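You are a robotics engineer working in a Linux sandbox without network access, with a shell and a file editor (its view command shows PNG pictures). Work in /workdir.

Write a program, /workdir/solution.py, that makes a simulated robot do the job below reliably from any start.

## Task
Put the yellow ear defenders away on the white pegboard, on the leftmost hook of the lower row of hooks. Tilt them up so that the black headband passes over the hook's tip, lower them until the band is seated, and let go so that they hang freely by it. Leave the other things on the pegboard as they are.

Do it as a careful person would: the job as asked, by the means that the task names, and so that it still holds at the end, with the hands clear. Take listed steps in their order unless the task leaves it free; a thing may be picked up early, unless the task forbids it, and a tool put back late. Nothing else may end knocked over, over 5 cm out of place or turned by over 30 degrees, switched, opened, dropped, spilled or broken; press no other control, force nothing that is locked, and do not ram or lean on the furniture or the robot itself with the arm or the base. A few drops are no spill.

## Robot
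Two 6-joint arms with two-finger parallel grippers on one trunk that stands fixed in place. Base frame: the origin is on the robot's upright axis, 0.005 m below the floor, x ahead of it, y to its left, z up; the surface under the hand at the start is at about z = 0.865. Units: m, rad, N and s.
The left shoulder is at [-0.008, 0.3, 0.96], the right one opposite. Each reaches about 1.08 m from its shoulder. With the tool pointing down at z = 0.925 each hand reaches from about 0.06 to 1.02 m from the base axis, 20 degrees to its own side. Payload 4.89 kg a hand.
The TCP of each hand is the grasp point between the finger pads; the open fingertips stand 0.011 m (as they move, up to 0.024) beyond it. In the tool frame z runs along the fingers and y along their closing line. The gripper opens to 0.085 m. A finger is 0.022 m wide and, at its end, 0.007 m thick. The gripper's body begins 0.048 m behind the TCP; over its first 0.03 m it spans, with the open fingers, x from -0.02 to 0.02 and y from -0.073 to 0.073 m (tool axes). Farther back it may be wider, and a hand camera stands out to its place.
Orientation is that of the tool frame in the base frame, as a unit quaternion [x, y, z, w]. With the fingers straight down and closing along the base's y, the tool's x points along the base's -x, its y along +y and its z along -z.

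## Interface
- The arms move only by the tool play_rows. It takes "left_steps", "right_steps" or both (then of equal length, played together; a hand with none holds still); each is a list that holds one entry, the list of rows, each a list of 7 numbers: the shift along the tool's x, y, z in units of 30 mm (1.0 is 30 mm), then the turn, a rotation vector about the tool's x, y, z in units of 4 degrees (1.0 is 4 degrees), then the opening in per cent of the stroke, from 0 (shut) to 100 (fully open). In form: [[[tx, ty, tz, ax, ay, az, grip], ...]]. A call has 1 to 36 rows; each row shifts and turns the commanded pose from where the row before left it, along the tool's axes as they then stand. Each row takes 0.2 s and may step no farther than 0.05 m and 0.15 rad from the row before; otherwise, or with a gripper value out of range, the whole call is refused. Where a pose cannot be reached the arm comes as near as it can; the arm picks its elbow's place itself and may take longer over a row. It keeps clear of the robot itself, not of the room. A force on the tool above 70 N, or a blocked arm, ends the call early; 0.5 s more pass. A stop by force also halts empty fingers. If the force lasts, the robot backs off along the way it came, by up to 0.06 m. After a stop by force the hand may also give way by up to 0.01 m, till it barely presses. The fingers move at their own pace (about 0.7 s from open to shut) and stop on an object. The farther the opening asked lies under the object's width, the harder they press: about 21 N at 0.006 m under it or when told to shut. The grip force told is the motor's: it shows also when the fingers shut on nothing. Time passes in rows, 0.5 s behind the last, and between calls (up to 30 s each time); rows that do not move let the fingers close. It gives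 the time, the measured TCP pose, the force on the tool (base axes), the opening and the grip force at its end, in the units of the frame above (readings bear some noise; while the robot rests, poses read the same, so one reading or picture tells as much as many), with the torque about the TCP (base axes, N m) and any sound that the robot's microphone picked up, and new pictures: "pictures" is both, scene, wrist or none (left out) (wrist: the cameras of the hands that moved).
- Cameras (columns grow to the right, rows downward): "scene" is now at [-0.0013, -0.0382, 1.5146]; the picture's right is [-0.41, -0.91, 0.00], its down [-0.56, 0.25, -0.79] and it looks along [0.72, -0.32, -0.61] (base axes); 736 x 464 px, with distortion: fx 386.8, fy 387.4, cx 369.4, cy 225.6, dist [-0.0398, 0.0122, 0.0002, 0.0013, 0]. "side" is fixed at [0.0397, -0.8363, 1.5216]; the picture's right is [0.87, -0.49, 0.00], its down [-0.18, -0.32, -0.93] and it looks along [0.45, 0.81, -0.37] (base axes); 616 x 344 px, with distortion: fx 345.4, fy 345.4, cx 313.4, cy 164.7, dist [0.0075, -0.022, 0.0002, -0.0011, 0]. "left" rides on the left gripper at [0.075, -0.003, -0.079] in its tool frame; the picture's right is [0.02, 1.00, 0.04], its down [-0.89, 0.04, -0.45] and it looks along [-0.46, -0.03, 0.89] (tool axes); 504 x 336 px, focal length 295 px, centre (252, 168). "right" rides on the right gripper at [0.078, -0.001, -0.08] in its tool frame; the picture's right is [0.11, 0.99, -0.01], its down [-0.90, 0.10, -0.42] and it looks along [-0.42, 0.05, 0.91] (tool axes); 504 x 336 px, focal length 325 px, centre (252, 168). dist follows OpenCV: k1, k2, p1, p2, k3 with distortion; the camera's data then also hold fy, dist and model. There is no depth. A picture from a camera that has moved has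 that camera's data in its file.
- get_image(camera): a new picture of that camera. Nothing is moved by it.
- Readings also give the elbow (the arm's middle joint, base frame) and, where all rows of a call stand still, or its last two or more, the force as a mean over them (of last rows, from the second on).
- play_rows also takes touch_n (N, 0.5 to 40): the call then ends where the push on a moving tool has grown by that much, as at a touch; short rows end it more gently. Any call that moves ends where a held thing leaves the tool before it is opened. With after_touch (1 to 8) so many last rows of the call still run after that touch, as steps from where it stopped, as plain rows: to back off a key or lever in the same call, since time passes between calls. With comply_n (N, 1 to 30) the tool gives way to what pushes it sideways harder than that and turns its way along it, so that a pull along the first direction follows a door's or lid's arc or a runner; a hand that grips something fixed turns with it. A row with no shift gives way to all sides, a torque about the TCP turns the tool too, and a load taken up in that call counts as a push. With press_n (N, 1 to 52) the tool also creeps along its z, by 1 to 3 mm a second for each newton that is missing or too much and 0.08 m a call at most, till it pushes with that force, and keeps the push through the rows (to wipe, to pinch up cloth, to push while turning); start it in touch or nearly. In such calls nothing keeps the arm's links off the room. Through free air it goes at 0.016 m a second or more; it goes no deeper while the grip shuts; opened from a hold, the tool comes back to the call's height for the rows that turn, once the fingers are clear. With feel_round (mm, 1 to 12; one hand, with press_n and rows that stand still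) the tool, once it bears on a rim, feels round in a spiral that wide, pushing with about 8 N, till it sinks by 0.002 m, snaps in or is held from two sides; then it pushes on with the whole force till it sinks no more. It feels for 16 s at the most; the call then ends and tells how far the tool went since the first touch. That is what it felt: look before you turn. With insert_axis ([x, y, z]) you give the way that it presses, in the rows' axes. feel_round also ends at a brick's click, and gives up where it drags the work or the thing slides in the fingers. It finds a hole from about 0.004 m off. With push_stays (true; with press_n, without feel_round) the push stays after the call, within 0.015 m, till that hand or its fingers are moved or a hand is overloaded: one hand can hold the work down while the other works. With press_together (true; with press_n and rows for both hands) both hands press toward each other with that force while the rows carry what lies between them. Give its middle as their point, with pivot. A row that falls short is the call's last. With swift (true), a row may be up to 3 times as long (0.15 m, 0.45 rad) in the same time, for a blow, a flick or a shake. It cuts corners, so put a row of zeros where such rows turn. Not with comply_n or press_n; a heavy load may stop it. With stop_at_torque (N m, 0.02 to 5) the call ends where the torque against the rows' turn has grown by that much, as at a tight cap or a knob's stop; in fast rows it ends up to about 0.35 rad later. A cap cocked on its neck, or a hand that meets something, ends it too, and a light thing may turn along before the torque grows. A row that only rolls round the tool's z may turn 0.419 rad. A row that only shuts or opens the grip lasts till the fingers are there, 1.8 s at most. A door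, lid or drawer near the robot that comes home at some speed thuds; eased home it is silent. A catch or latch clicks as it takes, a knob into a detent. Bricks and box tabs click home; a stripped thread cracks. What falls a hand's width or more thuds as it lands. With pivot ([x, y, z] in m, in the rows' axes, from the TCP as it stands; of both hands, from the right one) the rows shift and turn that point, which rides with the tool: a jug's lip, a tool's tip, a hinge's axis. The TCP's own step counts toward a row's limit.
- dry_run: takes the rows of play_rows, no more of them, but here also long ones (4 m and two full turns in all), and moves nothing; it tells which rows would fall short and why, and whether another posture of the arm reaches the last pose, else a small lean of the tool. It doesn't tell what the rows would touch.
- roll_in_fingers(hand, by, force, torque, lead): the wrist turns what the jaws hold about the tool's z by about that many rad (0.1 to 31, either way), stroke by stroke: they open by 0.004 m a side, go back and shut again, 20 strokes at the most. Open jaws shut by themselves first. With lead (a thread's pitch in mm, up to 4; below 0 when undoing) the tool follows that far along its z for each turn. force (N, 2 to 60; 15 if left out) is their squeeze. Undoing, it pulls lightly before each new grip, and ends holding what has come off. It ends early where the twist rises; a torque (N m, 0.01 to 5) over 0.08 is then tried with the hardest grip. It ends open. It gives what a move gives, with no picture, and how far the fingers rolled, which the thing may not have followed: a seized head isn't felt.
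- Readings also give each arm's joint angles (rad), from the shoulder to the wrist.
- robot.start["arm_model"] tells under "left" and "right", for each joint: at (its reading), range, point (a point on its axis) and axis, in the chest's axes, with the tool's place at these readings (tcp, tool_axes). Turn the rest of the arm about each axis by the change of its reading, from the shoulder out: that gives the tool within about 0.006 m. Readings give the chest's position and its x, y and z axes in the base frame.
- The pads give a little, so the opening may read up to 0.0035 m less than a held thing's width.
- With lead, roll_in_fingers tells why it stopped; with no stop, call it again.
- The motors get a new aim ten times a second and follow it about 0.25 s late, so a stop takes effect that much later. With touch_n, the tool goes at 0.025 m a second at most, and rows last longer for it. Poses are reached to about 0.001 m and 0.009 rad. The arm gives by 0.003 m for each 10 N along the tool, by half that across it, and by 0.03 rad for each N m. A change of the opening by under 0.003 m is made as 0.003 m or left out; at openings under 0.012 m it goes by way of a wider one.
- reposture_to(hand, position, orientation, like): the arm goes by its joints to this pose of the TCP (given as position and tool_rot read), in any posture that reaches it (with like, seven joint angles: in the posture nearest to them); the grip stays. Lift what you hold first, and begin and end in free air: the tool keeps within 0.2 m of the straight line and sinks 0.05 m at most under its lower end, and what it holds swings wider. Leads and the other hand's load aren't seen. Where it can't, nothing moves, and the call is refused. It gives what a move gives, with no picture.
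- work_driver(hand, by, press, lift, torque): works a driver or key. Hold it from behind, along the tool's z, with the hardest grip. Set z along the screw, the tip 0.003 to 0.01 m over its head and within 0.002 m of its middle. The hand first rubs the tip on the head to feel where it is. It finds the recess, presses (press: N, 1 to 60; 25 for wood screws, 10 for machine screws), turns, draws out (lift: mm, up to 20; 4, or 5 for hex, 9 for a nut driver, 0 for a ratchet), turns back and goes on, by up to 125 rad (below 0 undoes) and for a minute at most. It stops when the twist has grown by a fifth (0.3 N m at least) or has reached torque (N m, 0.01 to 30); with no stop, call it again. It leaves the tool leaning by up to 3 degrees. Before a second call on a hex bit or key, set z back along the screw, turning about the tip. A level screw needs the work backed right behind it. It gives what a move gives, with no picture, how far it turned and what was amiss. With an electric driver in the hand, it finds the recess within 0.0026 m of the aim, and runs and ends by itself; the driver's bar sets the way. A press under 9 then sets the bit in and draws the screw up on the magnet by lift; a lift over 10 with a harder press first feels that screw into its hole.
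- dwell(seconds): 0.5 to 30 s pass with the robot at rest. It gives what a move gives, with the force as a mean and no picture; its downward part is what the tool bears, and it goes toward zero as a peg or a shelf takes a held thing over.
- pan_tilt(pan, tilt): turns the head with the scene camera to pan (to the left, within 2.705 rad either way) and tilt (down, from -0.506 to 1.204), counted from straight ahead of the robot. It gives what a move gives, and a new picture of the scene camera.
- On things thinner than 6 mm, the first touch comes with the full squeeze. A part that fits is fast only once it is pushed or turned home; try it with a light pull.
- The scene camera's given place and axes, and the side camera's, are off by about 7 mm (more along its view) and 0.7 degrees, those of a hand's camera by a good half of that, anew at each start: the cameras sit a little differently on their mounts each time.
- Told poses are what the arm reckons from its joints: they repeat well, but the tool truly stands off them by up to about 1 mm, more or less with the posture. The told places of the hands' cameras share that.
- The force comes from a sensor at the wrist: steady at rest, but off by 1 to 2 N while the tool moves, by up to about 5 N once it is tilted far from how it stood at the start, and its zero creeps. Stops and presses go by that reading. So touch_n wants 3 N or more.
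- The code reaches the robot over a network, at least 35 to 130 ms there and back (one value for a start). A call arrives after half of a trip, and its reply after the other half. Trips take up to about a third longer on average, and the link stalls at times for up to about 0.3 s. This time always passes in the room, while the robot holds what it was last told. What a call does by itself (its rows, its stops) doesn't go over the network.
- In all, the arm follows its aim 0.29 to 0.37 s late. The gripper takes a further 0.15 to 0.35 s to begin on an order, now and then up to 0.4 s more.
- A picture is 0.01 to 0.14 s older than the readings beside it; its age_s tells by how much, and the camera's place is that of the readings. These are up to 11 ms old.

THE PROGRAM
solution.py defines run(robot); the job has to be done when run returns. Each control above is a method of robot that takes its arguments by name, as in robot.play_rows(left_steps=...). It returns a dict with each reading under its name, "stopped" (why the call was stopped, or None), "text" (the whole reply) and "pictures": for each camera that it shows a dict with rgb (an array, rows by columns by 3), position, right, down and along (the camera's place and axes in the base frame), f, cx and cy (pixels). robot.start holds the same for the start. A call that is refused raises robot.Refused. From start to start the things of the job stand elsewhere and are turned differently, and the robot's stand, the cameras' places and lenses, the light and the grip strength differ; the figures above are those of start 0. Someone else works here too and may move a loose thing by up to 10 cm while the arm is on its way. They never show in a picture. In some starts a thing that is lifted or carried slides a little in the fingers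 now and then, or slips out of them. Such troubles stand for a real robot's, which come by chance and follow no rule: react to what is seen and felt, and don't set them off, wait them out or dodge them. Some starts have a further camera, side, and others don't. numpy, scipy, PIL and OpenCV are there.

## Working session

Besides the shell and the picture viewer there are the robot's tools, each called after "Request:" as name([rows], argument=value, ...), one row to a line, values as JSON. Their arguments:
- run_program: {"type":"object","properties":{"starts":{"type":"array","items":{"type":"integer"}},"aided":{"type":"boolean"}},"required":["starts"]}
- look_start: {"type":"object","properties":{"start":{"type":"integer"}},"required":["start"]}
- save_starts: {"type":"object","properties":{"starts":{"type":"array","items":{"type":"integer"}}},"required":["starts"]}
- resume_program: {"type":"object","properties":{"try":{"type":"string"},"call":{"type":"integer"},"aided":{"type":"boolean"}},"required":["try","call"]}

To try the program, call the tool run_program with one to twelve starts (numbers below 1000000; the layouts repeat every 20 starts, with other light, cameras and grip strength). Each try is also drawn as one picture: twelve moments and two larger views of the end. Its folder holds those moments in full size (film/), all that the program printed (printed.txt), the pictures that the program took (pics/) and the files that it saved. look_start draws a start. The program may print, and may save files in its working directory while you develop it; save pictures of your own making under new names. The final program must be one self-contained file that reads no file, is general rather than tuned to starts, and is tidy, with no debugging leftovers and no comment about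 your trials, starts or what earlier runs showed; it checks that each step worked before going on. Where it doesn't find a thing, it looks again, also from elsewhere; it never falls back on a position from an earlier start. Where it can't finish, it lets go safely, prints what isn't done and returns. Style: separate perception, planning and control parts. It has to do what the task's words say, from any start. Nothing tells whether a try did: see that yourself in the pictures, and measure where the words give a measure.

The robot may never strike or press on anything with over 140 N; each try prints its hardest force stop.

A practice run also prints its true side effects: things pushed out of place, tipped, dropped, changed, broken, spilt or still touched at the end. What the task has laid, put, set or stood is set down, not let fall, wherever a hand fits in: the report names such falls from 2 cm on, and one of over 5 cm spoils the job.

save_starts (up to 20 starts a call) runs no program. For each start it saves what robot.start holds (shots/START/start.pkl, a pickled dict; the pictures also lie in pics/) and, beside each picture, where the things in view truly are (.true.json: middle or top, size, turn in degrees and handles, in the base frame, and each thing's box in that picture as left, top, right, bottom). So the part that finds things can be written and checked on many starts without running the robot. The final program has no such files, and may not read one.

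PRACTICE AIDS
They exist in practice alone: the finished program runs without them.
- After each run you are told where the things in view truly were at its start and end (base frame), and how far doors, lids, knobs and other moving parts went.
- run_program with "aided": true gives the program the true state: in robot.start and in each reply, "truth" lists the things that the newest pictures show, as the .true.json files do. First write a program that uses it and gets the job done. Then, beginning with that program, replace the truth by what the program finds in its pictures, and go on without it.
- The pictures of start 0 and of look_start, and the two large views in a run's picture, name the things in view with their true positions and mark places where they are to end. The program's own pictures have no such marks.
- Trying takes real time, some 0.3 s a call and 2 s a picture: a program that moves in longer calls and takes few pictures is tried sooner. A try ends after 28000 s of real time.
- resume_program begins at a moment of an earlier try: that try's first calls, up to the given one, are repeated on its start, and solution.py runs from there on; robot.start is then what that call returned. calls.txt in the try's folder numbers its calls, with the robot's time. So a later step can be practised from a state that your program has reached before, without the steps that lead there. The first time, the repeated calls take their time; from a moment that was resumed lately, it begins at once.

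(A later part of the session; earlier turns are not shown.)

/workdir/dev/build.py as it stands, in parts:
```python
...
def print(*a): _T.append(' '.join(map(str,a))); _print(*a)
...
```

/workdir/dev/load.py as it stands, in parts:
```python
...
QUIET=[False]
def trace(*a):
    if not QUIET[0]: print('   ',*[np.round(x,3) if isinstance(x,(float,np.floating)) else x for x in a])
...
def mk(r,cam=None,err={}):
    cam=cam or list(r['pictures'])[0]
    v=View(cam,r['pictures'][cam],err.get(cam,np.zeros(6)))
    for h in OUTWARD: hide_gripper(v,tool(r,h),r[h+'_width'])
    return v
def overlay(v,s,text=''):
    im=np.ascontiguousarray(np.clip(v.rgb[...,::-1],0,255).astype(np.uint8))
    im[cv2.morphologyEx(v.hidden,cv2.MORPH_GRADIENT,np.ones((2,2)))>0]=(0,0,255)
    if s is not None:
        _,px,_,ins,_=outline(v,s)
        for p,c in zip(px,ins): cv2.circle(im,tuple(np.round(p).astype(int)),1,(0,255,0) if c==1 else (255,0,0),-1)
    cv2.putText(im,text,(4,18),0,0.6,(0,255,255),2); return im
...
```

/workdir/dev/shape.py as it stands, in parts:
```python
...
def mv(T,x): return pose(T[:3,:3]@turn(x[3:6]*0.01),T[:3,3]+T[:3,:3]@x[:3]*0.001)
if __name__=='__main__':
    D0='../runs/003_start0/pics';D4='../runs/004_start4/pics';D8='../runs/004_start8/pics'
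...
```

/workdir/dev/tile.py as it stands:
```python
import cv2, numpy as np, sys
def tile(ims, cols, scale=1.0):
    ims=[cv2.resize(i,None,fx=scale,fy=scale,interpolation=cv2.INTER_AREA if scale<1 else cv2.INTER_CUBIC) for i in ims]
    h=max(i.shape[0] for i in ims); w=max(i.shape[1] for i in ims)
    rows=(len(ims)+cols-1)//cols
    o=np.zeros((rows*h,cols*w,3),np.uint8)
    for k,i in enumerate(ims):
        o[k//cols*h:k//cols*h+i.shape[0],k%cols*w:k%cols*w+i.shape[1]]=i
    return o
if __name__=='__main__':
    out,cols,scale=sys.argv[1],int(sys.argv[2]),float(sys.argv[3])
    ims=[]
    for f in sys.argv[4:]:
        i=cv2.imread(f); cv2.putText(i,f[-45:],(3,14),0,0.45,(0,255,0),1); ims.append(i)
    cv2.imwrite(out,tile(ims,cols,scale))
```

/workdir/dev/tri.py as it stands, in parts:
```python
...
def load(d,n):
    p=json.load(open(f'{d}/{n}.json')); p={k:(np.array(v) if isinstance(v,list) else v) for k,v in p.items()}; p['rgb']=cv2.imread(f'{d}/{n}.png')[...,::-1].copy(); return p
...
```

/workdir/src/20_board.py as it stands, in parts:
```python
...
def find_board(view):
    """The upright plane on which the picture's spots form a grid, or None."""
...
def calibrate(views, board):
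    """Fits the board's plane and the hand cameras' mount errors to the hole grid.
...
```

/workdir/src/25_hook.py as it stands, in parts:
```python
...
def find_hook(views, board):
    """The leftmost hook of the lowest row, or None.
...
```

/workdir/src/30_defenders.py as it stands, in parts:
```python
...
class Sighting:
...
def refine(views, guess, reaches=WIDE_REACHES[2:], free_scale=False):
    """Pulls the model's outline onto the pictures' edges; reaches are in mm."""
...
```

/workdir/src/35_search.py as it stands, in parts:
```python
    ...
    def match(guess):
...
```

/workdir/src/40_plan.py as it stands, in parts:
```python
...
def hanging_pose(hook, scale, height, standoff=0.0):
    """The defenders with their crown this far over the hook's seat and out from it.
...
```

View /workdir/runs/006_start2/film.png

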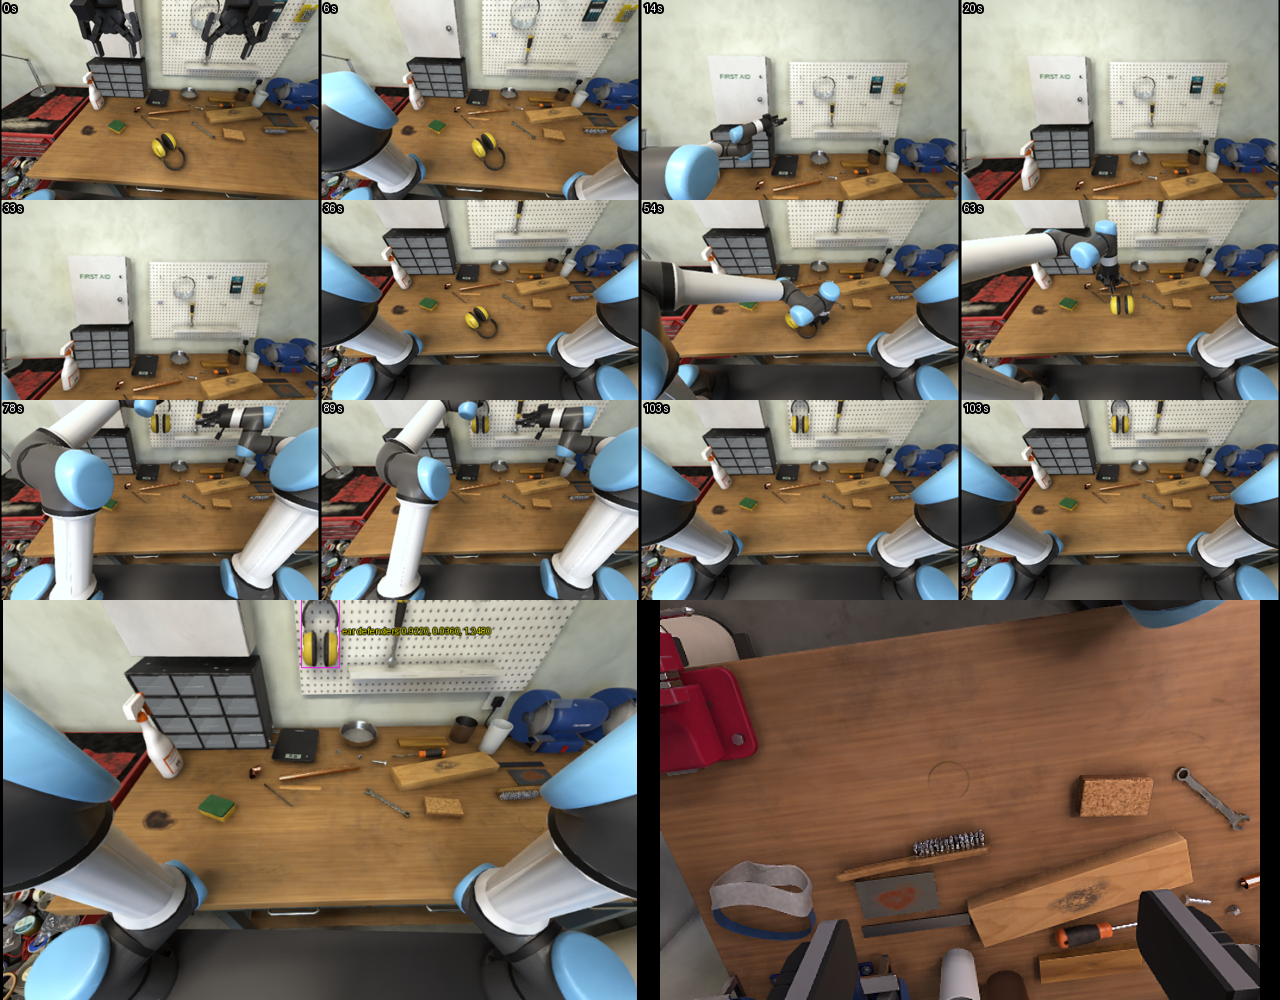

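Request:
run_program(starts=[10,11,12,13,14,15,16,17,18,19,20,21], aided=true)

```text
start 10: the program ran to its end; ended at 104 s after 46 calls; force stops 0; side effects: none; picture: runs/007_start10/film.png
truly, at the start (base frame, m): ear defenders middle [0.334, 0.075, 0.892], turned 98.0 degrees; bottom left pegboard hook top [0.928, -0.004, 1.312], turned -91.0 degrees
truly, at the end (base frame, m): ear defenders middle [0.916, -0.003, 1.229], turned -91.0 degrees; bottom left pegboard hook top [0.928, -0.004, 1.312], turned -91.0 degrees
truly, parts that move: parts scale tare button slides from 0 (shut) to 2 (open) mm: -0 at the start, -0 to -0 on the way, -0 at the end; top right small parts cabinet drawer slides from 0 (shut) to 125 (open) mm: 0 at the start, 0 to 0 on the way, 0 at the end; second right small parts cabinet drawer slides from 0 (shut) to 125 (open) mm: 0 at the start, 0 to 0 on the way, 0 at the end; third right small parts cabinet drawer slides from 0 (shut) to 125 (open) mm: 0 at the start, 0 to 0 on the way, 0 at the end; first aid cabinet door turns from 0 (shut) to 105 (open) degrees: 0 at the start, 0 to 0 on the way, 0 at the end; top middle small parts cabinet drawer slides from 0 (shut) to 125 (open) mm: 0 at the start, 0 to 0 on the way, 0 at the end; second middle small parts cabinet drawer slides from 0 (shut) to 125 (open) mm: 0 at the start, 0 to 0 on the way, 0 at the end; spray bottle trigger turns from 0 (shut) to 20 (open) degrees: -0 at the start, -0 to -0 on the way, -0 at the end
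Done: the ear defenders hang by their band on the hook.

start 11: the program ran to its end; ended at 97 s after 46 calls; force stops 0; side effects: none; picture: runs/007_start11/film.png
truly, at the start (base frame, m): ear defenders middle [0.302, 0.103, 0.893], turned -117.0 degrees; bottom left pegboard hook top [0.94, 0.149, 1.314], turned -84.0 degrees
truly, at the end (base frame, m): ear defenders middle [0.928, 0.15, 1.23], turned -85.0 degrees; bottom left pegboard hook top [0.94, 0.149, 1.314], turned -84.0 degrees
truly, parts that move: parts scale tare button slides from 0 (shut) to 2 (open) mm: -0 at the start, -0 to -0 on the way, -0 at the end; top right small parts cabinet drawer slides from 0 (shut) to 125 (open) mm: 0 at the start, 0 to 0 on the way, 0 at the end; second right small parts cabinet drawer slides from 0 (shut) to 125 (open) mm: 0 at the start, 0 to 0 on the way, 0 at the end; first aid cabinet door turns from 0 (shut) to 105 (open) degrees: 0 at the start, 0 to 0 on the way, 0 at the end; top middle small parts cabinet drawer slides from 0 (shut) to 125 (open) mm: 0 at the start, 0 to 0 on the way, 0 at the end; third right small parts cabinet drawer slides from 0 (shut) to 125 (open) mm: 0 at the start, 0 to 0 on the way, 0 at the end; second middle small parts cabinet drawer slides from 0 (shut) to 125 (open) mm: 0 at the start, 0 to 0 on the way, 0 at the end; bottom right small parts cabinet drawer slides from 0 (shut) to 125 (open) mm: 0 at the start, 0 to 0 on the way, 0 at the end
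Done: the ear defenders hang by their band on the hook.

start 12: the program ran to its end; ended at 107 s after 46 calls; force stops 0; side effects: none; picture: runs/007_start12/film.png
truly, at the start (base frame, m): ear defenders middle [0.393, -0.142, 0.893], turned 122.0 degrees; bottom left pegboard hook top [0.942, 0.038, 1.314], turned -89.0 degrees
truly, at the end (base frame, m): ear defenders middle [0.93, 0.039, 1.23], turned -89.0 degrees; bottom left pegboard hook top [0.942, 0.038, 1.314], turned -89.0 degrees
truly, parts that move: parts scale tare button slides from 0 (shut) to 2 (open) mm: -0 at the start, -0 to -0 on the way, -0 at the end; top right small parts cabinet drawer slides from 0 (shut) to 125 (open) mm: 0 at the start, 0 to 0 on the way, 0 at the end; second right small parts cabinet drawer slides from 0 (shut) to 125 (open) mm: 0 at the start, 0 to 0 on the way, 0 at the end; first aid cabinet door turns from 0 (shut) to 105 (open) degrees: 0 at the start, 0 to 0 on the way, 0 at the end; top middle small parts cabinet drawer slides from 0 (shut) to 125 (open) mm: 0 at the start, 0 to 0 on the way, 0 at the end; third right small parts cabinet drawer slides from 0 (shut) to 125 (open) mm: 0 at the start, 0 to 0 on the way, 0 at the end; second middle small parts cabinet drawer slides from 0 (shut) to 125 (open) mm: 0 at the start, 0 to 0 on the way, 0 at the end; bottom right small parts cabinet drawer slides from 0 (shut) to 125 (open) mm: 0 at the start, 0 to 0 on the way, 0 at the end
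Done: the ear defenders hang by their band on the hook.

start 13: the program ran to its end; ended at 98 s after 46 calls; force stops 0; side effects: none; picture: runs/007_start13/film.png
truly, at the start (base frame, m): ear defenders middle [0.377, -0.216, 0.898], turned -10.0 degrees; bottom left pegboard hook top [0.922, -0.015, 1.319], turned -92.0 degrees
truly, at the end (base frame, m): ear defenders middle [0.91, -0.011, 1.235], turned -92.0 degrees; bottom left pegboard hook top [0.922, -0.015, 1.319], turned -92.0 degrees
truly, parts that move: parts scale tare button slides from 0 (shut) to 2 (open) mm: -0 at the start, -0 to -0 on the way, -0 at the end; top right small parts cabinet drawer slides from 0 (shut) to 125 (open) mm: 0 at the start, 0 to 0 on the way, 0 at the end; second right small parts cabinet drawer slides from 0 (shut) to 125 (open) mm: 0 at the start, 0 to 0 on the way, 0 at the end; first aid cabinet door turns from 0 (shut) to 105 (open) degrees: 0 at the start, 0 to 0 on the way, 0 at the end; top middle small parts cabinet drawer slides from 0 (shut) to 125 (open) mm: 0 at the start, 0 to 0 on the way, 0 at the end; third right small parts cabinet drawer slides from 0 (shut) to 125 (open) mm: 0 at the start, 0 to 0 on the way, 0 at the end; second middle small parts cabinet drawer slides from 0 (shut) to 125 (open) mm: 0 at the start, 0 to 0 on the way, 0 at the end; bottom right small parts cabinet drawer slides from 0 (shut) to 125 (open) mm: 0 at the start, 0 to 0 on the way, 0 at the end
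Done: the ear defenders hang by their band on the hook.

start 14: the program ran to its end; ended at 246 s after 89 calls; force stops 0; side effects: none; picture: runs/007_start14/film.png
truly, at the start (base frame, m): ear defenders middle [0.358, -0.31, 0.896], turned 18.0 degrees; bottom left pegboard hook top [0.939, -0.036, 1.316], turned -94.0 degrees
truly, at the end (base frame, m): ear defenders middle [0.358, -0.31, 0.896], turned 18.0 degrees; bottom left pegboard hook top [0.939, -0.036, 1.316], turned -94.0 degrees
truly, parts that move: parts scale tare button slides from 0 (shut) to 2 (open) mm: -0 at the start, -0 to -0 on the way, -0 at the end; top right small parts cabinet drawer slides from 0 (shut) to 125 (open) mm: 0 at the start, 0 to 0 on the way, 0 at the end; second right small parts cabinet drawer slides from 0 (shut) to 125 (open) mm: 0 at the start, 0 to 0 on the way, 0 at the end; first aid cabinet door turns from 0 (shut) to 105 (open) degrees: 0 at the start, 0 to 0 on the way, 0 at the end; top middle small parts cabinet drawer slides from 0 (shut) to 125 (open) mm: 0 at the start, 0 to 0 on the way, 0 at the end; third right small parts cabinet drawer slides from 0 (shut) to 125 (open) mm: 0 at the start, 0 to 0 on the way, 0 at the end; second middle small parts cabinet drawer slides from 0 (shut) to 125 (open) mm: 0 at the start, 0 to 0 on the way, 0 at the end; bottom right small parts cabinet drawer slides from 0 (shut) to 125 (open) mm: 0 at the start, 0 to 0 on the way, 0 at the end
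Setback: the left hand cannot reach [ 0.3 -0.3  1. ].
Setback: the left hand cannot reach [ 0.3 -0.3  1. ].
Setback: the left hand cannot reach [ 0.3 -0.3  1. ].
Setback: the left hand cannot reach [ 0.3 -0.3  1. ].
Setback: the left hand cannot reach [ 0.3 -0.3  1. ].
Setback: the left hand cannot reach [ 0.3 -0.3  1. ].
Setback: the left hand cannot reach [ 0.3 -0.3  1. ].
Setback: the left hand cannot reach [ 0.3 -0.3  1. ].
Not done: the ear defenders are not put away, because every attempt failed.

start 15: the program ran to its end; ended at 98 s after 46 calls; force stops 0; side effects: none; picture: runs/007_start15/film.png
truly, at the start (base frame, m): ear defenders middle [0.374, -0.216, 0.901], turned -113.0 degrees; bottom left pegboard hook top [0.94, -0.065, 1.322], turned -95.0 degrees
truly, at the end (base frame, m): ear defenders middle [0.928, -0.062, 1.238], turned -95.0 degrees; bottom left pegboard hook top [0.94, -0.065, 1.322], turned -95.0 degrees
truly, parts that move: parts scale tare button slides from 0 (shut) to 2 (open) mm: -0 at the start, -0 to -0 on the way, -0 at the end; top right small parts cabinet drawer slides from 0 (shut) to 125 (open) mm: 0 at the start, 0 to 0 on the way, 0 at the end; second right small parts cabinet drawer slides from 0 (shut) to 125 (open) mm: 0 at the start, 0 to 0 on the way, 0 at the end; first aid cabinet door turns from 0 (shut) to 105 (open) degrees: 0 at the start, 0 to 0 on the way, 0 at the end; top middle small parts cabinet drawer slides from 0 (shut) to 125 (open) mm: 0 at the start, 0 to 0 on the way, 0 at the end; third right small parts cabinet drawer slides from 0 (shut) to 125 (open) mm: 0 at the start, 0 to 0 on the way, 0 at the end; second middle small parts cabinet drawer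 slides from 0 (shut) to 125 (open) mm: 0 at the start, 0 to 0 on the way, 0 at the end; bottom right small parts cabinet drawer slides from 0 (shut) to 125 (open) mm: 0 at the start, 0 to 0 on the way, 0 at the end
Done: the ear defenders hang by their band on the hook.

start 16: the program ran to its end; ended at 94 s after 46 calls; force stops 0; side effects: none; picture: runs/007_start16/film.png
truly, at the start (base frame, m): ear defenders middle [0.306, 0.074, 0.892], turned -178.0 degrees; bottom left pegboard hook top [0.95, 0.04, 1.313], turned -86.0 degrees
truly, at the end (base frame, m): ear defenders middle [0.937, 0.041, 1.229], turned -86.0 degrees; bottom left pegboard hook top [0.95, 0.04, 1.313], turned -86.0 degrees
truly, parts that move: top right small parts cabinet drawer slides from 0 (shut) to 125 (open) mm: 0 at the start, 0 to 0 on the way, 0 at the end; parts scale tare button slides from 0 (shut) to 2 (open) mm: -0 at the start, -0 to -0 on the way, -0 at the end; second right small parts cabinet drawer slides from 0 (shut) to 125 (open) mm: 0 at the start, 0 to 0 on the way, 0 at the end; third right small parts cabinet drawer slides from 0 (shut) to 125 (open) mm: 0 at the start, 0 to 0 on the way, 0 at the end; first aid cabinet door turns from 0 (shut) to 105 (open) degrees: 0 at the start, 0 to 0 on the way, 0 at the end; top middle small parts cabinet drawer slides from 0 (shut) to 125 (open) mm: 0 at the start, 0 to 0 on the way, 0 at the end; second middle small parts cabinet drawer slides from 0 (shut) to 125 (open) mm: 0 at the start, 0 to 0 on the way, 0 at the end; bottom right small parts cabinet drawer slides from 0 (shut) to 125 (open) mm: 0 at the start, 0 to 0 on the way, 0 at the end
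Done: the ear defenders hang by their band on the hook.

start 17: the program ran to its end; ended at 100 s after 46 calls; force stops 0; side effects: none; picture: runs/007_start17/film.png
truly, at the start (base frame, m): ear defenders middle [0.396, 0.072, 0.905], turned 56.0 degrees; bottom left pegboard hook top [0.931, 0.054, 1.326], turned -88.0 degrees
truly, at the end (base frame, m): ear defenders middle [0.918, 0.057, 1.242], turned -88.0 degrees; bottom left pegboard hook top [0.931, 0.054, 1.326], turned -88.0 degrees
truly, parts that move: parts scale tare button slides from 0 (shut) to 2 (open) mm: -0 at the start, -0 to -0 on the way, -0 at the end; top right small parts cabinet drawer slides from 0 (shut) to 125 (open) mm: 0 at the start, 0 to 0 on the way, 0 at the end; second right small parts cabinet drawer slides from 0 (shut) to 125 (open) mm: 0 at the start, 0 to 0 on the way, 0 at the end; first aid cabinet door turns from 0 (shut) to 105 (open) degrees: 0 at the start, 0 to 0 on the way, 0 at the end; top middle small parts cabinet drawer slides from 0 (shut) to 125 (open) mm: 0 at the start, 0 to 0 on the way, 0 at the end; third right small parts cabinet drawer slides from 0 (shut) to 125 (open) mm: 0 at the start, 0 to 0 on the way, 0 at the end; second middle small parts cabinet drawer slides from 0 (shut) to 125 (open) mm: 0 at the start, 0 to 0 on the way, 0 at the end; bottom right small parts cabinet drawer slides from 0 (shut) to 125 (open) mm: 0 at the start, 0 to 0 on the way, 0 at the end
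Done: the ear defenders hang by their band on the hook.

start 18: the program ran to its end; ended at 102 s after 46 calls; force stops 0; side effects: none; picture: runs/007_start18/film.png
truly, at the start (base frame, m): ear defenders middle [0.312, -0.15, 0.892], turned 34.0 degrees; bottom left pegboard hook top [0.928, 0.088, 1.313], turned -89.0 degrees
truly, at the end (base frame, m): ear defenders middle [0.916, 0.088, 1.229], turned -89.0 degrees; bottom left pegboard hook top [0.928, 0.088, 1.313], turned -89.0 degrees
truly, parts that move: parts scale tare button slides from 0 (shut) to 2 (open) mm: -0 at the start, -0 to -0 on the way, -0 at the end; top right small parts cabinet drawer slides from 0 (shut) to 125 (open) mm: 0 at the start, 0 to 0 on the way, 0 at the end; second right small parts cabinet drawer slides from 0 (shut) to 125 (open) mm: 0 at the start, 0 to 0 on the way, 0 at the end; first aid cabinet door turns from 0 (shut) to 105 (open) degrees: 0 at the start, 0 to 0 on the way, 0 at the end; top middle small parts cabinet drawer slides from 0 (shut) to 125 (open) mm: 0 at the start, 0 to 0 on the way, 0 at the end; third right small parts cabinet drawer slides from 0 (shut) to 125 (open) mm: 0 at the start, 0 to 0 on the way, 0 at the end; second middle small parts cabinet drawer slides from 0 (shut) to 125 (open) mm: 0 at the start, 0 to 0 on the way, 0 at the end; bottom right small parts cabinet drawer slides from 0 (shut) to 125 (open) mm: 0 at the start, 0 to 0 on the way, 0 at the end
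Done: the ear defenders hang by their band on the hook.

start 19: the program ran to its end; ended at 120 s after 55 calls; force stops 0; side effects: none; picture: runs/007_start19/film.png
truly, at the start (base frame, m): ear defenders middle [0.414, 0.108, 0.9], turned -170.0 degrees; bottom left pegboard hook top [0.935, 0.05, 1.321], turned -90.0 degrees
truly, at the end (base frame, m): ear defenders middle [0.923, 0.051, 1.237], turned -90.0 degrees; bottom left pegboard hook top [0.935, 0.05, 1.321], turned -90.0 degrees
truly, parts that move: parts scale tare button slides from 0 (shut) to 2 (open) mm: -0 at the start, -0 to -0 on the way, -0 at the end; top right small parts cabinet drawer slides from 0 (shut) to 125 (open) mm: 0 at the start, 0 to 0 on the way, 0 at the end; second right small parts cabinet drawer slides from 0 (shut) to 125 (open) mm: 0 at the start, 0 to 0 on the way, 0 at the end; first aid cabinet door turns from 0 (shut) to 105 (open) degrees: 0 at the start, 0 to 0 on the way, 0 at the end; top middle small parts cabinet drawer slides from 0 (shut) to 125 (open) mm: 0 at the start, 0 to 0 on the way, 0 at the end; third right small parts cabinet drawer slides from 0 (shut) to 125 (open) mm: 0 at the start, 0 to 0 on the way, 0 at the end; second middle small parts cabinet drawer slides from 0 (shut) to 125 (open) mm: 0 at the start, 0 to 0 on the way, 0 at the end; bottom right small parts cabinet drawer slides from 0 (shut) to 125 (open) mm: 0 at the start, 0 to 0 on the way, 0 at the end
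Setback: the ear defenders are not where they were seen.
Done: the ear defenders hang by their band on the hook.

start 20: the program ran to its end; ended at 132 s after 58 calls; force stops 0; side effects: none; picture: runs/007_start20/film.png
truly, at the start (base frame, m): ear defenders middle [0.392, -0.265, 0.906], turned -14.0 degrees; bottom left pegboard hook top [0.918, 0.017, 1.327], turned -90.0 degrees
truly, at the end (base frame, m): ear defenders middle [0.905, 0.018, 1.243], turned -91.0 degrees; bottom left pegboard hook top [0.918, 0.017, 1.327], turned -90.0 degrees
truly, parts that move: parts scale tare button slides from 0 (shut) to 2 (open) mm: -0 at the start, -0 to -0 on the way, -0 at the end; top right small parts cabinet drawer slides from 0 (shut) to 125 (open) mm: 0 at the start, 0 to 0 on the way, 0 at the end; second right small parts cabinet drawer slides from 0 (shut) to 125 (open) mm: 0 at the start, 0 to 0 on the way, 0 at the end; first aid cabinet door turns from 0 (shut) to 105 (open) degrees: 0 at the start, 0 to 0 on the way, 0 at the end; top middle small parts cabinet drawer slides from 0 (shut) to 125 (open) mm: 0 at the start, 0 to 0 on the way, 0 at the end; third right small parts cabinet drawer slides from 0 (shut) to 125 (open) mm: 0 at the start, 0 to 0 on the way, 0 at the end; second middle small parts cabinet drawer slides from 0 (shut) to 125 (open) mm: 0 at the start, 0 to 0 on the way, 0 at the end; bottom right small parts cabinet drawer slides from 0 (shut) to 125 (open) mm: 0 at the start, 0 to 0 on the way, 0 at the end
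Setback: stopped in row 6 (left hand): the held thing left the tool; the commanded pose is now the measured one.
Done: the ear defenders hang by their band on the hook.

start 21: the program ran to its end; ended at 145 s after 67 calls; force stops 0; side effects: none; picture: runs/007_start21/film.png
truly, at the start (base frame, m): ear defenders middle [0.349, -0.094, 0.9], turned 153.0 degrees; bottom left pegboard hook top [0.998, -0.035, 1.32], turned -97.0 degrees
truly, at the end (base frame, m): ear defenders middle [0.986, -0.032, 1.237], turned -97.0 degrees; bottom left pegboard hook top [0.998, -0.035, 1.32], turned -97.0 degrees
truly, parts that move: parts scale tare button slides from 0 (shut) to 2 (open) mm: -0 at the start, -0 to -0 on the way, -0 at the end; top right small parts cabinet drawer slides from 0 (shut) to 125 (open) mm: 0 at the start, 0 to 0 on the way, 0 at the end; second right small parts cabinet drawer slides from 0 (shut) to 125 (open) mm: 0 at the start, 0 to 0 on the way, 0 at the end; first aid cabinet door turns from 0 (shut) to 105 (open) degrees: 0 at the start, 0 to 0 on the way, 0 at the end; top middle small parts cabinet drawer slides from 0 (shut) to 125 (open) mm: 0 at the start, 0 to 0 on the way, 0 at the end; third right small parts cabinet drawer slides from 0 (shut) to 125 (open) mm: 0 at the start, 0 to 0 on the way, 0 at the end; second middle small parts cabinet drawer slides from 0 (shut) to 125 (open) mm: 0 at the start, 0 to 0 on the way, 0 at the end; bottom right small parts cabinet drawer slides from 0 (shut) to 125 (open) mm: 0 at the start, 0 to 0 on the way, 0 at the end
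Setback: the ear defenders are not where they were seen.
Setback: stopped in row 5 (right hand): the held thing left the tool; the commanded pose is now the measured one.
Done: the ear defenders hang by their band on the hook.
```

```bash
cd /workdir && sed -n 20,40p runs/007_start14/trace.txt | cut -c1-150; python - <<'EOF'
import pickle
L=pickle.load(open('runs/007_start14/log.pkl','rb'))
for i in (19,21,22): print(i, L[i][2]['left_joint angles'],L[i][2]['left_elbow'], L[i][2]['text'].split('head pan')[1][:400])
EOF
for s in 19 20 21; do echo == $s; grep -vE '^  \[|^prongs|^hook|^calib' runs/007_start$s/trace.txt | cut -c1-120; done
```

```text
hook 2 8.473 44.0 [ 0. 17. 17.]
hook top [ 938.5  -37.6 1315.9]
  [18] pan_tilt 35.2 {'pan': 0, 'tilt': 0.85}
lying [ 353.6 -314.6  885.5] 0.989
plan ('left', -1, 85, 0)
  [19] play_rows 44.0 left 22 [0.3577, -0.3204, 1.0503] F[-0.7, -0.1, 0.2] w0.0853 
  [20] get_image 44.0 {'camera': 'left'}
confirm (0.92, array([5.3, 1.4, 4.2]))
  [21] play_rows 46.3 left 4 [0.3164, -0.2899, 1.0056] F[-0.7, -0.5, -0.1] w0.034 
short left 0.043 0.569
  [22] play_rows 47.5 left 2 [0.2982, -0.2784, 0.9867] F[-0.8, -0.2, 0.1] w0.034 
short left 0.015 0.157
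Setback: the left hand cannot reach [ 0.3 -0.3  1. ].
  [23] dwell 49.6 {'seconds': 1.5}
  [24] play_rows 51.1 left 3 [0.2983, -0.2784, 0.9866] F[-0.6, -0.5, 0.2] w0.034 
  [25] play_rows 54.3 left 12 [0.2916, -0.2577, 1.1044] F[-0.5, -0.4, -0.6] w0.034 
  [26] play_rows 59.3 left 21 [0.332, 0.5989, 1.3821] F[-0.1, -0.3, -0.5] w0.0853 
  [27] pan_tilt 60.5 {'pan': 0, 'tilt': 0.85}
lying [ 354.3 -315.1  884.5] 0.979
plan ('left', -1, 85, 0)
  [28] play_rows 70.1 left 22 [0.3601, -0.3208, 1.051] F[-0.8, -0.6, 0.0] w0.0853 
19 [1.004, 0.644, 0.0, 0.997, 1.803, 1.517, 2.808] [0.1911, 0.201, 1.3] , tilt: [0.0, 0.852]
21 [1.031, 0.546, 0.0, 1.272, 1.99, 1.527, 2.833] [0.1669, 0.2271, 1.3231] , tilt: [0.0, 0.852]
22 [1.049, 0.518, 0.0, 1.368, 2.065, 1.539, 2.857] [0.1593, 0.234, 1.3291] , tilt: [0.0, 0.852]
== 19
lying [411.8 121.6 896.4] 0.995
plan ('left', -1, 85, 0)
confirm (0.95, array([ 0.7, -9.2, -1.6]))
confirm None
Setback: the ear defenders are not where they were seen.
lying [347.8 148.3 897. ] 0.99
plan ('left', -1, 85, 0)
confirm (0.96, array([ 1.1, -8.3, -2.5]))
confirm (0.81, array([ 0.7, -0.6, -0.4]))
lying [348.9 139.3 892. ] 1.01 0.903
hold 0.909 [-1.5  0.3 -0.4] [-0.1 -0.4  1. ]
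hold 0.94 [ 0.2 -0.2  0.5] [-0.   0.  -0.1]
hold 0.925 [ 0.2 -0.1 -0. ] [ 0.2  0.  -0.1]
lowered True [-4.5, 4.5, -1.2]
hold 0.878 [0.2 0.8 0.2] [ 0.4  0.8 -0. ]
crown [-1.1 13.  31.8] [-6.4  0.5  0.3] 0.878
crown [ 0.2 12.  31.6] [-3.7 -0.3 -1.3] 0.938
Done: the ear defenders hang by their band on the hook.
== 20
lying [ 380.5 -273.5  888.3] 1.0
plan ('left', -1, 85, 0)
confirm (0.87, array([11.5,  5.7, 17.1]))
confirm (0.85, array([-0.3,  0.5, -0.5]))
lying [ 392.2 -267.4  903.2] 1.008 0.855
Setback: stopped in row 6 (left hand): the held thing left the tool; the commanded pose is now the measured one.
lying [ 367.7 -260.8  888.6] 1.0
plan ('left', -1, 85, 0)
confirm (0.87, array([11.3,  5.4, 16.7]))
confirm (0.84, array([ 0.1,  0.6, -0.3]))
lying [ 379.4 -255.   904.1] 1.005 0.851
hold 0.825 [ 1.6  0.8 -1.7] [ 8.9 -1.1  0. ]
hold 0.791 [-0.1 -0.4  0.3] [ 0.1 -0.  -0.3]
hold 0.807 [-0.2  0.1  0.3] [0.3 0.1 0.4]
lowered True [-1.1, 2.0, -4.4]
hold 0.744 [-0.7  0.2  0.1] [-0.1 -0.1  0.2]
crown [-0.9 12.1 35.4] [-6.  -0.1  0.2] 0.744
crown [ 1.8 10.4 34.6] [-3.4 -0.6 -1.4] 0.924
Done: the ear defenders hang by their band on the hook.
== 21
lying [365.8 -97.3 891.9] 1.0
plan ('right', 1, 85, 0)
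confirm (0.88, array([-15.6,   6.6,   3.2]))
confirm None
Setback: the ear defenders are not where they were seen.
lying [ 392.1 -176.8  892.6] 0.992
plan ('right', 1, 85, 0)
confirm (0.88, array([-15.6,   6.5,   2.4]))
confirm (0.88, array([-1.3, -0.8, -0.4]))
lying [ 376.  -171.4  891.7] 1.014 0.873
Setback: stopped in row 5 (right hand): the held thing left the tool; the commanded pose is now the measured one.
lying [ 353.7 -152.4  892.3] 0.999
plan ('right', 1, 85, 0)
confirm (0.89, array([-15.3,   6. ,   2.9]))
confirm (0.9, array([-1.2, -0.6, -0.3]))
lying [ 337.9 -147.4  892.3] 1.013 0.884
hold 0.928 [2.4 1.3 2.2] [ 1.   0.5 -0.9]
hold 0.929 [ 0.  -0.4 -0.1] [-0.2  0.   0.1]
hold 0.932 [-0.1 -0.1  0.2] [-0.1  0.2  0.1]
lowered True [3.0, 3.8, 0.2]
hold 0.91 [-0.2  0.6 -0.3] [ 0.  -0.4 -0.4]
crown [ 0.6 12.6 31.1] [-7.2 -0.3 -0.5] 0.91
crown [ 1.  11.4 31.8] [-3.7  0.3 -1.9] 0.916
Done: the ear defenders hang by their band on the hook.
```

```bash
cd /workdir && for s in $(seq 10 21); do grep -E '^prongs' runs/007_start$s/trace.txt | sed 's/\.0,/,/g' | cut -c1-170; grep -E '^hook [0-9]|^calib|^short|^no view' runs/007_start$s/trace.txt | cut -c1-34 | head -3| paste -s; done; ls runs/007_start14/film
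```

```text
prongs [(87, 309, 0.57), (76, 513, 0.57), (66, 309, 0.46), (330, 310, 0.32), (253, 510, 0.15), (87, 325, 0.13), (312, 298, 0.1)]
calibrate 0.025 0.138 25.295 [ 0.2	hook 2 10.031 44.0 [ 0. 17. 17.]
prongs [(88, 286, 0.66), (78, 492, 0.54), (67, 286, 0.41), (88, 304, 0.15), (333, 288, 0.13), (256, 492, 0.11), (78, 295, 0.1)]
calibrate 0.098 0.221 25.614 [-0.1	hook 2 10.514 44.0 [ 0.  17.7 17.7
prongs [(76, 514, 0.49), (87, 310, 0.49), (67, 309, 0.38), (331, 312, 0.23), (177, 441, 0.23), (252, 511, 0.21), (301, 549, 0.11)]
calibrate 0.053 0.155 25.463 [ 0. 	hook 2 9.861 46.0 [ 0.  18.6 13.5]
prongs [(76, 484, 0.49), (87, 283, 0.43), (66, 282, 0.42), (330, 283, 0.34), (175, 411, 0.23), (250, 481, 0.18), (85, 301, 0.14)]
calibrate 0.049 0.155 25.203 [-0. 	hook 2 9.854 44.0 [ 0. 17. 17.]
prongs [(88, 285, 0.47), (76, 489, 0.4), (67, 283, 0.33), (253, 487, 0.29), (331, 283, 0.25), (271, 511, 0.13), (76, 294, 0.11)]
calibrate 0.132 0.156 25.392 [ 0. 	hook 2 8.473 44.0 [ 0. 17. 17.]	short left 0.043 0.569
prongs [(87, 280, 0.58), (64, 280, 0.38), (75, 481, 0.38), (328, 282, 0.3), (252, 483, 0.28), (175, 408, 0.21), (85, 300, 0.21)]
calibrate 0.097 0.256 25.077 [-0. 	hook 2 10.594 42.0 [ 0.  18.4 18.4
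prongs [(78, 466, 0.63), (88, 261, 0.51), (67, 261, 0.33), (334, 262, 0.31), (253, 462, 0.21), (178, 391, 0.13), (319, 253, 0.11)]
calibrate 0.155 0.175 25.567 [ 0.2	hook 2 9.222 48.0 [ 0.  17.8 12.9]
prongs [(88, 285, 0.53), (76, 490, 0.53), (67, 285, 0.46), (333, 286, 0.32), (252, 486, 0.15), (205, 490, 0.15), (76, 294, 0.13)]
calibrate 0.123 0.174 25.496 [-0.1	hook 2 9.75 44.0 [ 0.  17.7 17.7]
prongs [(114, 310, 0.51), (93, 310, 0.49), (102, 516, 0.48), (280, 516, 0.31), (202, 439, 0.29), (358, 312, 0.27), (114, 327, 0.17)]
calibrate 0.063 0.2 25.456 [-0.1 -	hook 2 9.084 44.0 [ 0. 17. 17.]
prongs [(102, 489, 0.59), (93, 285, 0.49), (114, 285, 0.47), (280, 489, 0.31), (360, 286, 0.21), (114, 304, 0.15), (202, 417, 0.14)]
calibrate 0.097 0.161 25.468 [-0. 	hook 2 9.244 46.0 [ 0.  18.6 13.5]
prongs [(78, 522, 0.44), (90, 315, 0.44), (69, 315, 0.41), (337, 316, 0.29), (259, 523, 0.27), (180, 451, 0.14), (175, 111, 0.12)]
calibrate 0.077 0.224 25.848 [ 0. 	hook 2 7.948 48.0 [ 0.  17.8 12.9]
prongs [(76, 490, 0.56), (88, 285, 0.55), (66, 285, 0.49), (333, 286, 0.29), (255, 489, 0.27), (177, 414, 0.18), (87, 304, 0.1)]
calibrate 0.064 0.184 25.445 [ 0.5	hook 2 10.402 46.0 [ 0.  18.6 13.5
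00_0s.png
01_14s.png
02_33s.png
03_59s.png
04_77s.png
05_97s.png
06_115s.png
07_140s.png
08_159s.png
09_194s.png
10_219s.png
11_246s.png
```

```bash
cd /workdir && python - <<'EOF'
import pickle,glob,numpy as np
np.set_printoptions(suppress=True,precision=2,linewidth=200)
L=pickle.load(open('runs/007_start14/log.pkl','rb'))
print(np.array(L[21][1]['left_steps'][0])); print(L[21][2]['text'][:300]); print([k for k in L[21][2]][-8:])
for f in sorted(glob.glob('runs/007*/log.pkl')):
    L=pickle.load(open(f,'rb'))
    for h in ('left','right'):
        Q=np.array([r[h+'_joint angles'] for _,_,r in L])[:,[0,1,3,4,5,6]]
        print(f[9:16],h[0],Q.min(0),Q.max(0))
EOF
```

```text
[[-0.62  0.46  0.51  0.05  0.03 -0.01 40.  ]
 [-0.62  0.47  0.51  0.05  0.03 -0.01 40.  ]
 [-0.62  0.47  0.5   0.05  0.03 -0.01 40.  ]
 [-0.63  0.47  0.5   0.05  0.03 -0.01 40.  ]]
clock: 46.3
left_position: [0.3164, -0.2899, 1.0056]
left_tool_rot: [0.78, -0.62, 0.072, 0.051]
left_contact_force: [-0.7, -0.5, -0.1]
left_moment: [0.09, -0.11, 0.04]
left_width: 0.034
left_grasp_force: 0.2
left_joint angles: [1.031, 0.546, 0.0, 1.272, 1.99, 1.527, 2.833]
left_elbow: [0.1669, 0.227
['right_joint angles', 'right_elbow', "left joints allow a turn about the tool's z of", 'chest position', 'chest axes', 'head pan, tilt', 'truth', 'pictures']
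start10 l [-1.02 -0.26  0.84  0.87  0.81 -2.47] [0.86 0.8  2.21 3.9  2.21 0.42]
start10 r [-1.02 -0.26  1.01  0.87  0.42 -1.02] [0.55 0.62 1.67 3.74 2.18 0.37]
start11 l [-1.02 -0.25  0.98  0.77  0.83 -1.02] [0.52 0.66 2.15 3.86 2.34 0.3 ]
start11 r [-1.02 -0.26  0.71  0.87  0.46 -1.02] [0.67 0.77 1.43 3.65 2.17 0.58]
start12 l [-1.02 -0.25  0.87  0.87  0.7  -1.78] [0.99 0.78 1.73 3.77 2.17 0.45]
start12 r [-1.02 -0.26  0.95  0.87  0.49 -1.02] [0.59 0.71 1.6  3.73 2.25 0.42]
start13 l [-1.02 -0.26  0.77  0.87  0.83 -1.02] [0.89 0.81 1.77 3.82 2.27 2.18]
start13 r [-1.02 -0.25  0.97  0.8   0.44 -1.02] [0.55 0.57 1.69 3.74 2.24 0.28]
start14 l [-1.03 -0.26  0.87  0.87  0.74 -1.03] [1.05 0.71 1.4  3.79 2.17 2.86]
start14 r [-1.02 -0.26  1.09  0.87  0.91 -1.02] [0.56 0.73 1.64 4.   2.34 0.23]
start15 l [-1.02 -0.26  0.5   0.87  0.84 -1.02] [0.89 0.95 1.62 3.81 2.22 0.48]
start15 r [-1.02 -0.26  0.9   0.73  0.36 -1.02] [0.49 0.57 1.72 3.86 2.15 0.36]
start16 l [-1.02 -0.26  0.84  0.87  0.83 -1.02] [0.72 0.8  1.99 3.67 2.29 0.45]
start16 r [-1.02 -0.26  0.84  0.87  0.35 -1.03] [0.53 0.65 1.55 3.81 2.07 0.51]
start17 l [-1.02 -0.26  0.71  0.73  0.44 -1.02] [0.58 0.66 1.74 3.87 2.31 0.37]
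start17 r [-1.02 -0.26  0.58  0.87  0.8  -1.87] [0.92 0.89 1.61 3.7  2.27 0.41]
start18 l [-1.02 -0.26  0.96  0.87  0.33 -1.02] [0.5  0.61 1.76 3.99 2.21 0.41]
start18 r [-1.02 -0.28  0.54  0.76  0.98 -1.79] [0.71 0.95 2.22 3.69 2.42 0.48]
start19 l [-1.02 -0.26  0.92  0.87  0.64 -1.02] [0.55 0.74 2.04 3.83 2.09 0.32]
start19 r [-1.02 -0.25  0.92  0.87  0.46 -1.02] [0.63 0.69 1.62 3.69 2.23 0.43]
start20 l [-1.02 -0.26  0.87  0.87  0.7  -1.02] [0.92 0.69 1.74 3.89 2.16 2.15]
start20 r [-1.02 -0.26  1.02  0.84  0.5  -1.02] [0.61 0.71 1.71 3.98 2.31 0.34]
start21 l [-1.02 -0.26  0.79  0.87  0.41 -1.02] [0.54 0.84 1.35 3.75 2.12 0.48]
start21 r [-1.02 -0.61  0.41  0.87  0.88 -1.02] [0.51 1.01 2.6  3.62 2.29 2.45]
```

View /workdir/runs/007_start14/film/04_77s.png

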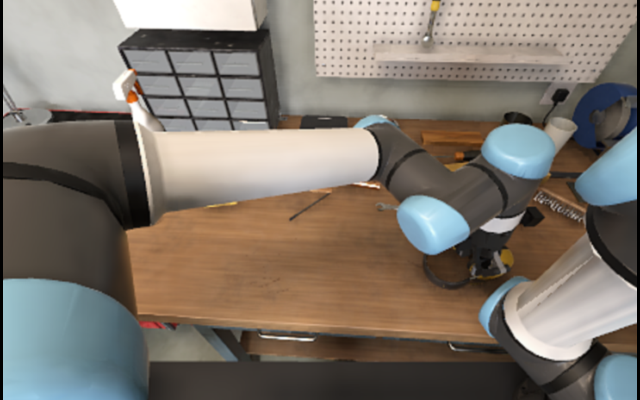

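```bash
cd /workdir && sed -n 17,24p runs/007_start14/calls.txt | cut -c1-160; cat > solution.py <<'EOF'
def run(robot):
    row=[-0.62,0.47,0.5,0.05,0.03,-0.01,100]
    r=robot.dry_run(left_steps=[[row]*4]); print(r)
    def go(rows):
        r=robot.play_rows(left_steps=[rows]); print(r['clock'],r['left_position'],r['left_joint angles'],r['stopped'],[l for l in r['text'].split('\n') if 'allow' in l or 'short' in l])
    print(robot.start['left_position'])
    go([row]*4); go([[0]*6+[100]]*3); go([[-x for x in row[:6]]+[100]]*4)
    go([[0,0,0,0,0,5,100]]*2); go([[0,0,0,0,0,-5,100]]*2+[row]*4+[[0,0,0,0,0,5,100]]*2)
EOF
```

```text
17 32.8 s play_rows
18 35.2 s pan_tilt
19 44.0 s play_rows
20 44.1 s get_image
21 46.3 s play_rows
22 47.5 s play_rows
23 49.6 s dwell
24 51.1 s play_rows
```

Request:
resume_program(try="007_start14", call=19)

```text
start 14: the program ran to its end; ended at 52 s after 6 calls; force stops 0; side effects: none; picture: runs/008_start14/film.png
truly, at the start (base frame, m): ear defenders middle [0.358, -0.31, 0.896], turned 18.0 degrees; bottom left pegboard hook top [0.939, -0.036, 1.316], turned -94.0 degrees
truly, at the end (base frame, m): ear defenders middle [0.358, -0.31, 0.896], turned 18.0 degrees; bottom left pegboard hook top [0.939, -0.036, 1.316], turned -94.0 degrees; 13 mm spanner middle [0.532, -0.212, 0.858], turned 85.0 degrees; sanding block middle [0.502, -0.462, 0.869], turned 98.0 degrees; middle bench drawer middle [0.376, -0.361, 0.724], slid to 0.0 (shut 0.0, open 0.36); pine board middle [0.644, -0.448, 0.873], turned 98.0 degrees; flux brush middle [0.541, 0.052, 0.858], turned 133.0 degrees; wire brush middle [0.486, -0.677, 0.869], turned 42.0 degrees; washer middle [0.681, -0.082, 0.856], turned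 56.0 degrees
truly, parts that move: parts scale tare button slides from 0 (shut) to 2 (open) mm: -0 at the start, -0 to -0 on the way, -0 at the end; top right small parts cabinet drawer slides from 0 (shut) to 125 (open) mm: 0 at the start, 0 to 0 on the way, 0 at the end; second right small parts cabinet drawer slides from 0 (shut) to 125 (open) mm: 0 at the start, 0 to 0 on the way, 0 at the end; first aid cabinet door turns from 0 (shut) to 105 (open) degrees: 0 at the start, 0 to 0 on the way, 0 at the end; top middle small parts cabinet drawer slides from 0 (shut) to 125 (open) mm: 0 at the start, 0 to 0 on the way, 0 at the end; third right small parts cabinet drawer slides from 0 (shut) to 125 (open) mm: 0 at the start, 0 to 0 on the way, 0 at the end; second middle small parts cabinet drawer slides from 0 (shut) to 125 (open) mm: 0 at the start, 0 to 0 on the way, 0 at the end; bottom right small parts cabinet drawer slides from 0 (shut) to 125 (open) mm: 0 at the start, 0 to 0 on the way, 0 at the end
{'stopped': None, 'text': 'left hand would fall short: row 3, 4 (row 3: the arm would meet the other arm; short by 0.015 m and 0.0 rad; no clear posture reaches the last pose from here; it does with the tool turned by [-0.122, 0.506, -0.087] rad about the base axes)', 'left hand would fall short': 'row 3, 4 (row 3: the arm would meet the other arm; short by 0.015 m and 0.0 rad; no clear posture reaches the last pose from here; it does with the tool turned by [-0.122, 0.506, -0.087] rad about the base axes)', 'pictures': {}}
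[0.3575, -0.3203, 1.0504]
45.5 [0.3156, -0.29, 1.0064] [1.033, 0.548, 0.0, 1.269, 1.986, 1.529, 2.836] None ['left hand out of reach, approached as far as the arm can: row 3 (row 3: the arm would meet the other arm; short by 0.015 m and 0.0 rad)', "left joints allow a turn about the tool's z of: [0.0, 0.0]"]
46.9 [0.3157, -0.2901, 1.0064] [1.033, 0.548, 0.0, 1.267, 1.984, 1.527, 2.834] None ["left joints allow a turn about the tool's z of: [0.0, 0.0]"]
48.5 [0.3845, -0.3388, 1.078] [0.984, 0.733, 0.0, 0.775, 1.663, 1.506, 2.789] None ["left joints allow a turn about the tool's z of: [5.76, -0.175]"]
49.8 [0.3846, -0.3388, 1.0778] [0.984, 0.733, 0.0, 0.773, 1.662, 1.506, 2.086] None ["left joints allow a turn about the tool's z of: [5.061, -0.873]"]
52.0 [0.3159, -0.2902, 1.0064] [1.031, 0.546, 0.0, 1.272, 1.99, 1.527, 2.775] None ['left hand out of reach, approached as far as the arm can: row 7 (row 7: the arm would meet the other arm; short by 0.0 m and 0.297 rad)', "left joints allow a turn about the tool's z of: [2.967, -0.175]"]
```

```bash
cd /workdir && cat > dev/stat.py <<'EOF'
import sys,glob,re,pickle,numpy as np
np.set_printoptions(suppress=True,precision=1,linewidth=200)
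num=lambda s:np.array([float(x) for x in re.findall(r'-?\d+\.?\d*',s)])
for d in sorted(sum((glob.glob(f'/workdir/runs/{a}_*') for a in sys.argv[1:]),[])):
    T=open(d+'/trace.txt').read().split('\n'); L=pickle.load(open(d+'/log.pkl','rb'))
    g=lambda p:[num(l[len(p):]) for l in T if l.startswith(p) and len(num(l[len(p):]))]
    H=[t for t in L[0][2].get('truth',[]) if 'hook' in t['name']]
    he=g('hook top')[-1]-(np.array(H[0]['top'])*1000 if H else 0)
    hk=[num(l) for l in T if re.match(r'hook \d',l)][-1]; c=g('calibrate')[-1]
    cr=g('crown')
    print(d.split('_start')[1],'hook',he,int(hk[0]),int(hk[2]),'tie',c[0],'res',c[1],'q',min([x[0] for x in g('confirm')]),min([x[0] for x in g('hold')]+[9]),'swing',max([abs(x[4]) for x in g('hold')]+[0]),'seat',cr and cr[-2][:3],'end',cr and cr[-1][[0,1,2,5]],cr and cr[-1][6])
EOF
python dev/stat.py 006 007
cat > dev/t6.py <<'EOF'
from load import *
QUIET[0]=True
def replay(d):
    L=pickle.load(open(f'/workdir/runs/{d}/log.pkl','rb'))
    pt=[i for i,x in enumerate(L) if x[0]=='pan_tilt']
    b=find_board(mk(L[pt[0]][2])); views=[mk(x[2]) for x in L[pt[0]:pt[1]] if x[0]=='get_image']
    b,e=calibrate(views,b); return L,b,e,find_hook(views,b),views
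if __name__=='__main__':
    ims=[]
    for d in sys.argv[1:]:
        L,b,e,hk,_=replay(d); G=[x[2] for x in L if x[0]=='get_image']
        for V,hgt in ((G[-4:-2],0.012),(G[-2:],0.012)):
            V=[mk(r,err=e) for r in V]; f=refine(V,Sighting(hanging_pose(hk,1.005,hgt),1.005)); ims+=[overlay(v,f,f'{d} {f.quality:.2f}') for v in V]
    cv2.imwrite('a.png',tile(ims,4,0.9))
EOF
cd dev && python t6.py 007_start20 007_start13
```

```text
2 hook [-1.  -0.8 -0.9] 2 44 tie 0.072 res 0.202 q 0.84 0.899 swing 29.5 seat [-0.7 13.  31.9] end [ 0.2 12.1 33.  -1.2] 0.943
9 hook [ 1.3 -1.  -0.7] 2 46 tie 0.118 res 0.286 q 0.79 0.887 swing 6.8 seat [-0.4 16.  31.3] end [ 3.1 11.8 30.7 -5.7] 0.934
10 hook [-0.4 -0.1  1.1] 2 44 tie 0.025 res 0.138 q 0.82 0.901 swing 0.3 seat [-1.2 12.5 29.8] end [ 1.  11.6 30.9 -1.5] 0.965
11 hook [ 0.7 -1.4 -0.8] 2 44 tie 0.098 res 0.221 q 0.89 0.87 swing 1.3 seat [-0.1 12.3 32.1] end [ 1.5 11.5 31.9 -1.7] 0.951
12 hook [-0.8  0.   0.5] 2 46 tie 0.053 res 0.155 q 0.78 0.877 swing 0.9 seat [-0.5 13.1 31.5] end [ 1.6 12.1 31.7 -1.6] 0.937
13 hook [ 0.  -0.3  1. ] 2 44 tie 0.049 res 0.155 q 0.85 0.829 swing 0.1 seat [ 1.1 12.6 29. ] end [ 3.6 10.3 30.5 -5.2] 0.908
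14 hook [-0.5 -1.6 -0.1] 2 44 tie 0.132 res 0.156 q 0.92 9 swing 0 seat [] end [] []
15 hook [ 1.2 -0.2 -0.5] 2 42 tie 0.097 res 0.256 q 0.94 0.748 swing 0.3 seat [-1.3 14.3 28. ] end [ 1.5 12.7 29.2 -3.5] 0.885
16 hook [-1.4 -1.2  0.3] 2 48 tie 0.155 res 0.175 q 0.82 0.872 swing 0.6 seat [ 0.3 16.1 34.3] end [ 2.8 11.  32.  -2.8] 0.939
17 hook [-1.1 -0.9 -0.2] 2 44 tie 0.123 res 0.174 q 0.7 0.826 swing 2.8 seat [ 1.  14.8 31.1] end [ 2.7 12.2 30.7 -4.7] 0.91
18 hook [-0.5 -2.8  0.8] 2 44 tie 0.063 res 0.2 q 0.77 0.898 swing 0.5 seat [-0.2 12.7 29.4] end [ 0.5 11.6 30.  -1.6] 0.942
19 hook [-0.4 -1.  -1.2] 2 46 tie 0.097 res 0.161 q 0.81 0.878 swing 0.4 seat [-1.1 13.  31.8] end [ 0.2 12.  31.6 -1.3] 0.938
20 hook [-0.8 -0.9  1.3] 2 48 tie 0.077 res 0.224 q 0.84 0.744 swing 8.9 seat [-0.9 12.1 35.4] end [ 1.8 10.4 34.6 -1.4] 0.924
21 hook [-1.3 -0.8  1. ] 2 46 tie 0.064 res 0.184 q 0.88 0.91 swing 1.0 seat [ 0.6 12.6 31.1] end [ 1.  11.4 31.8 -1.9] 0.916
```

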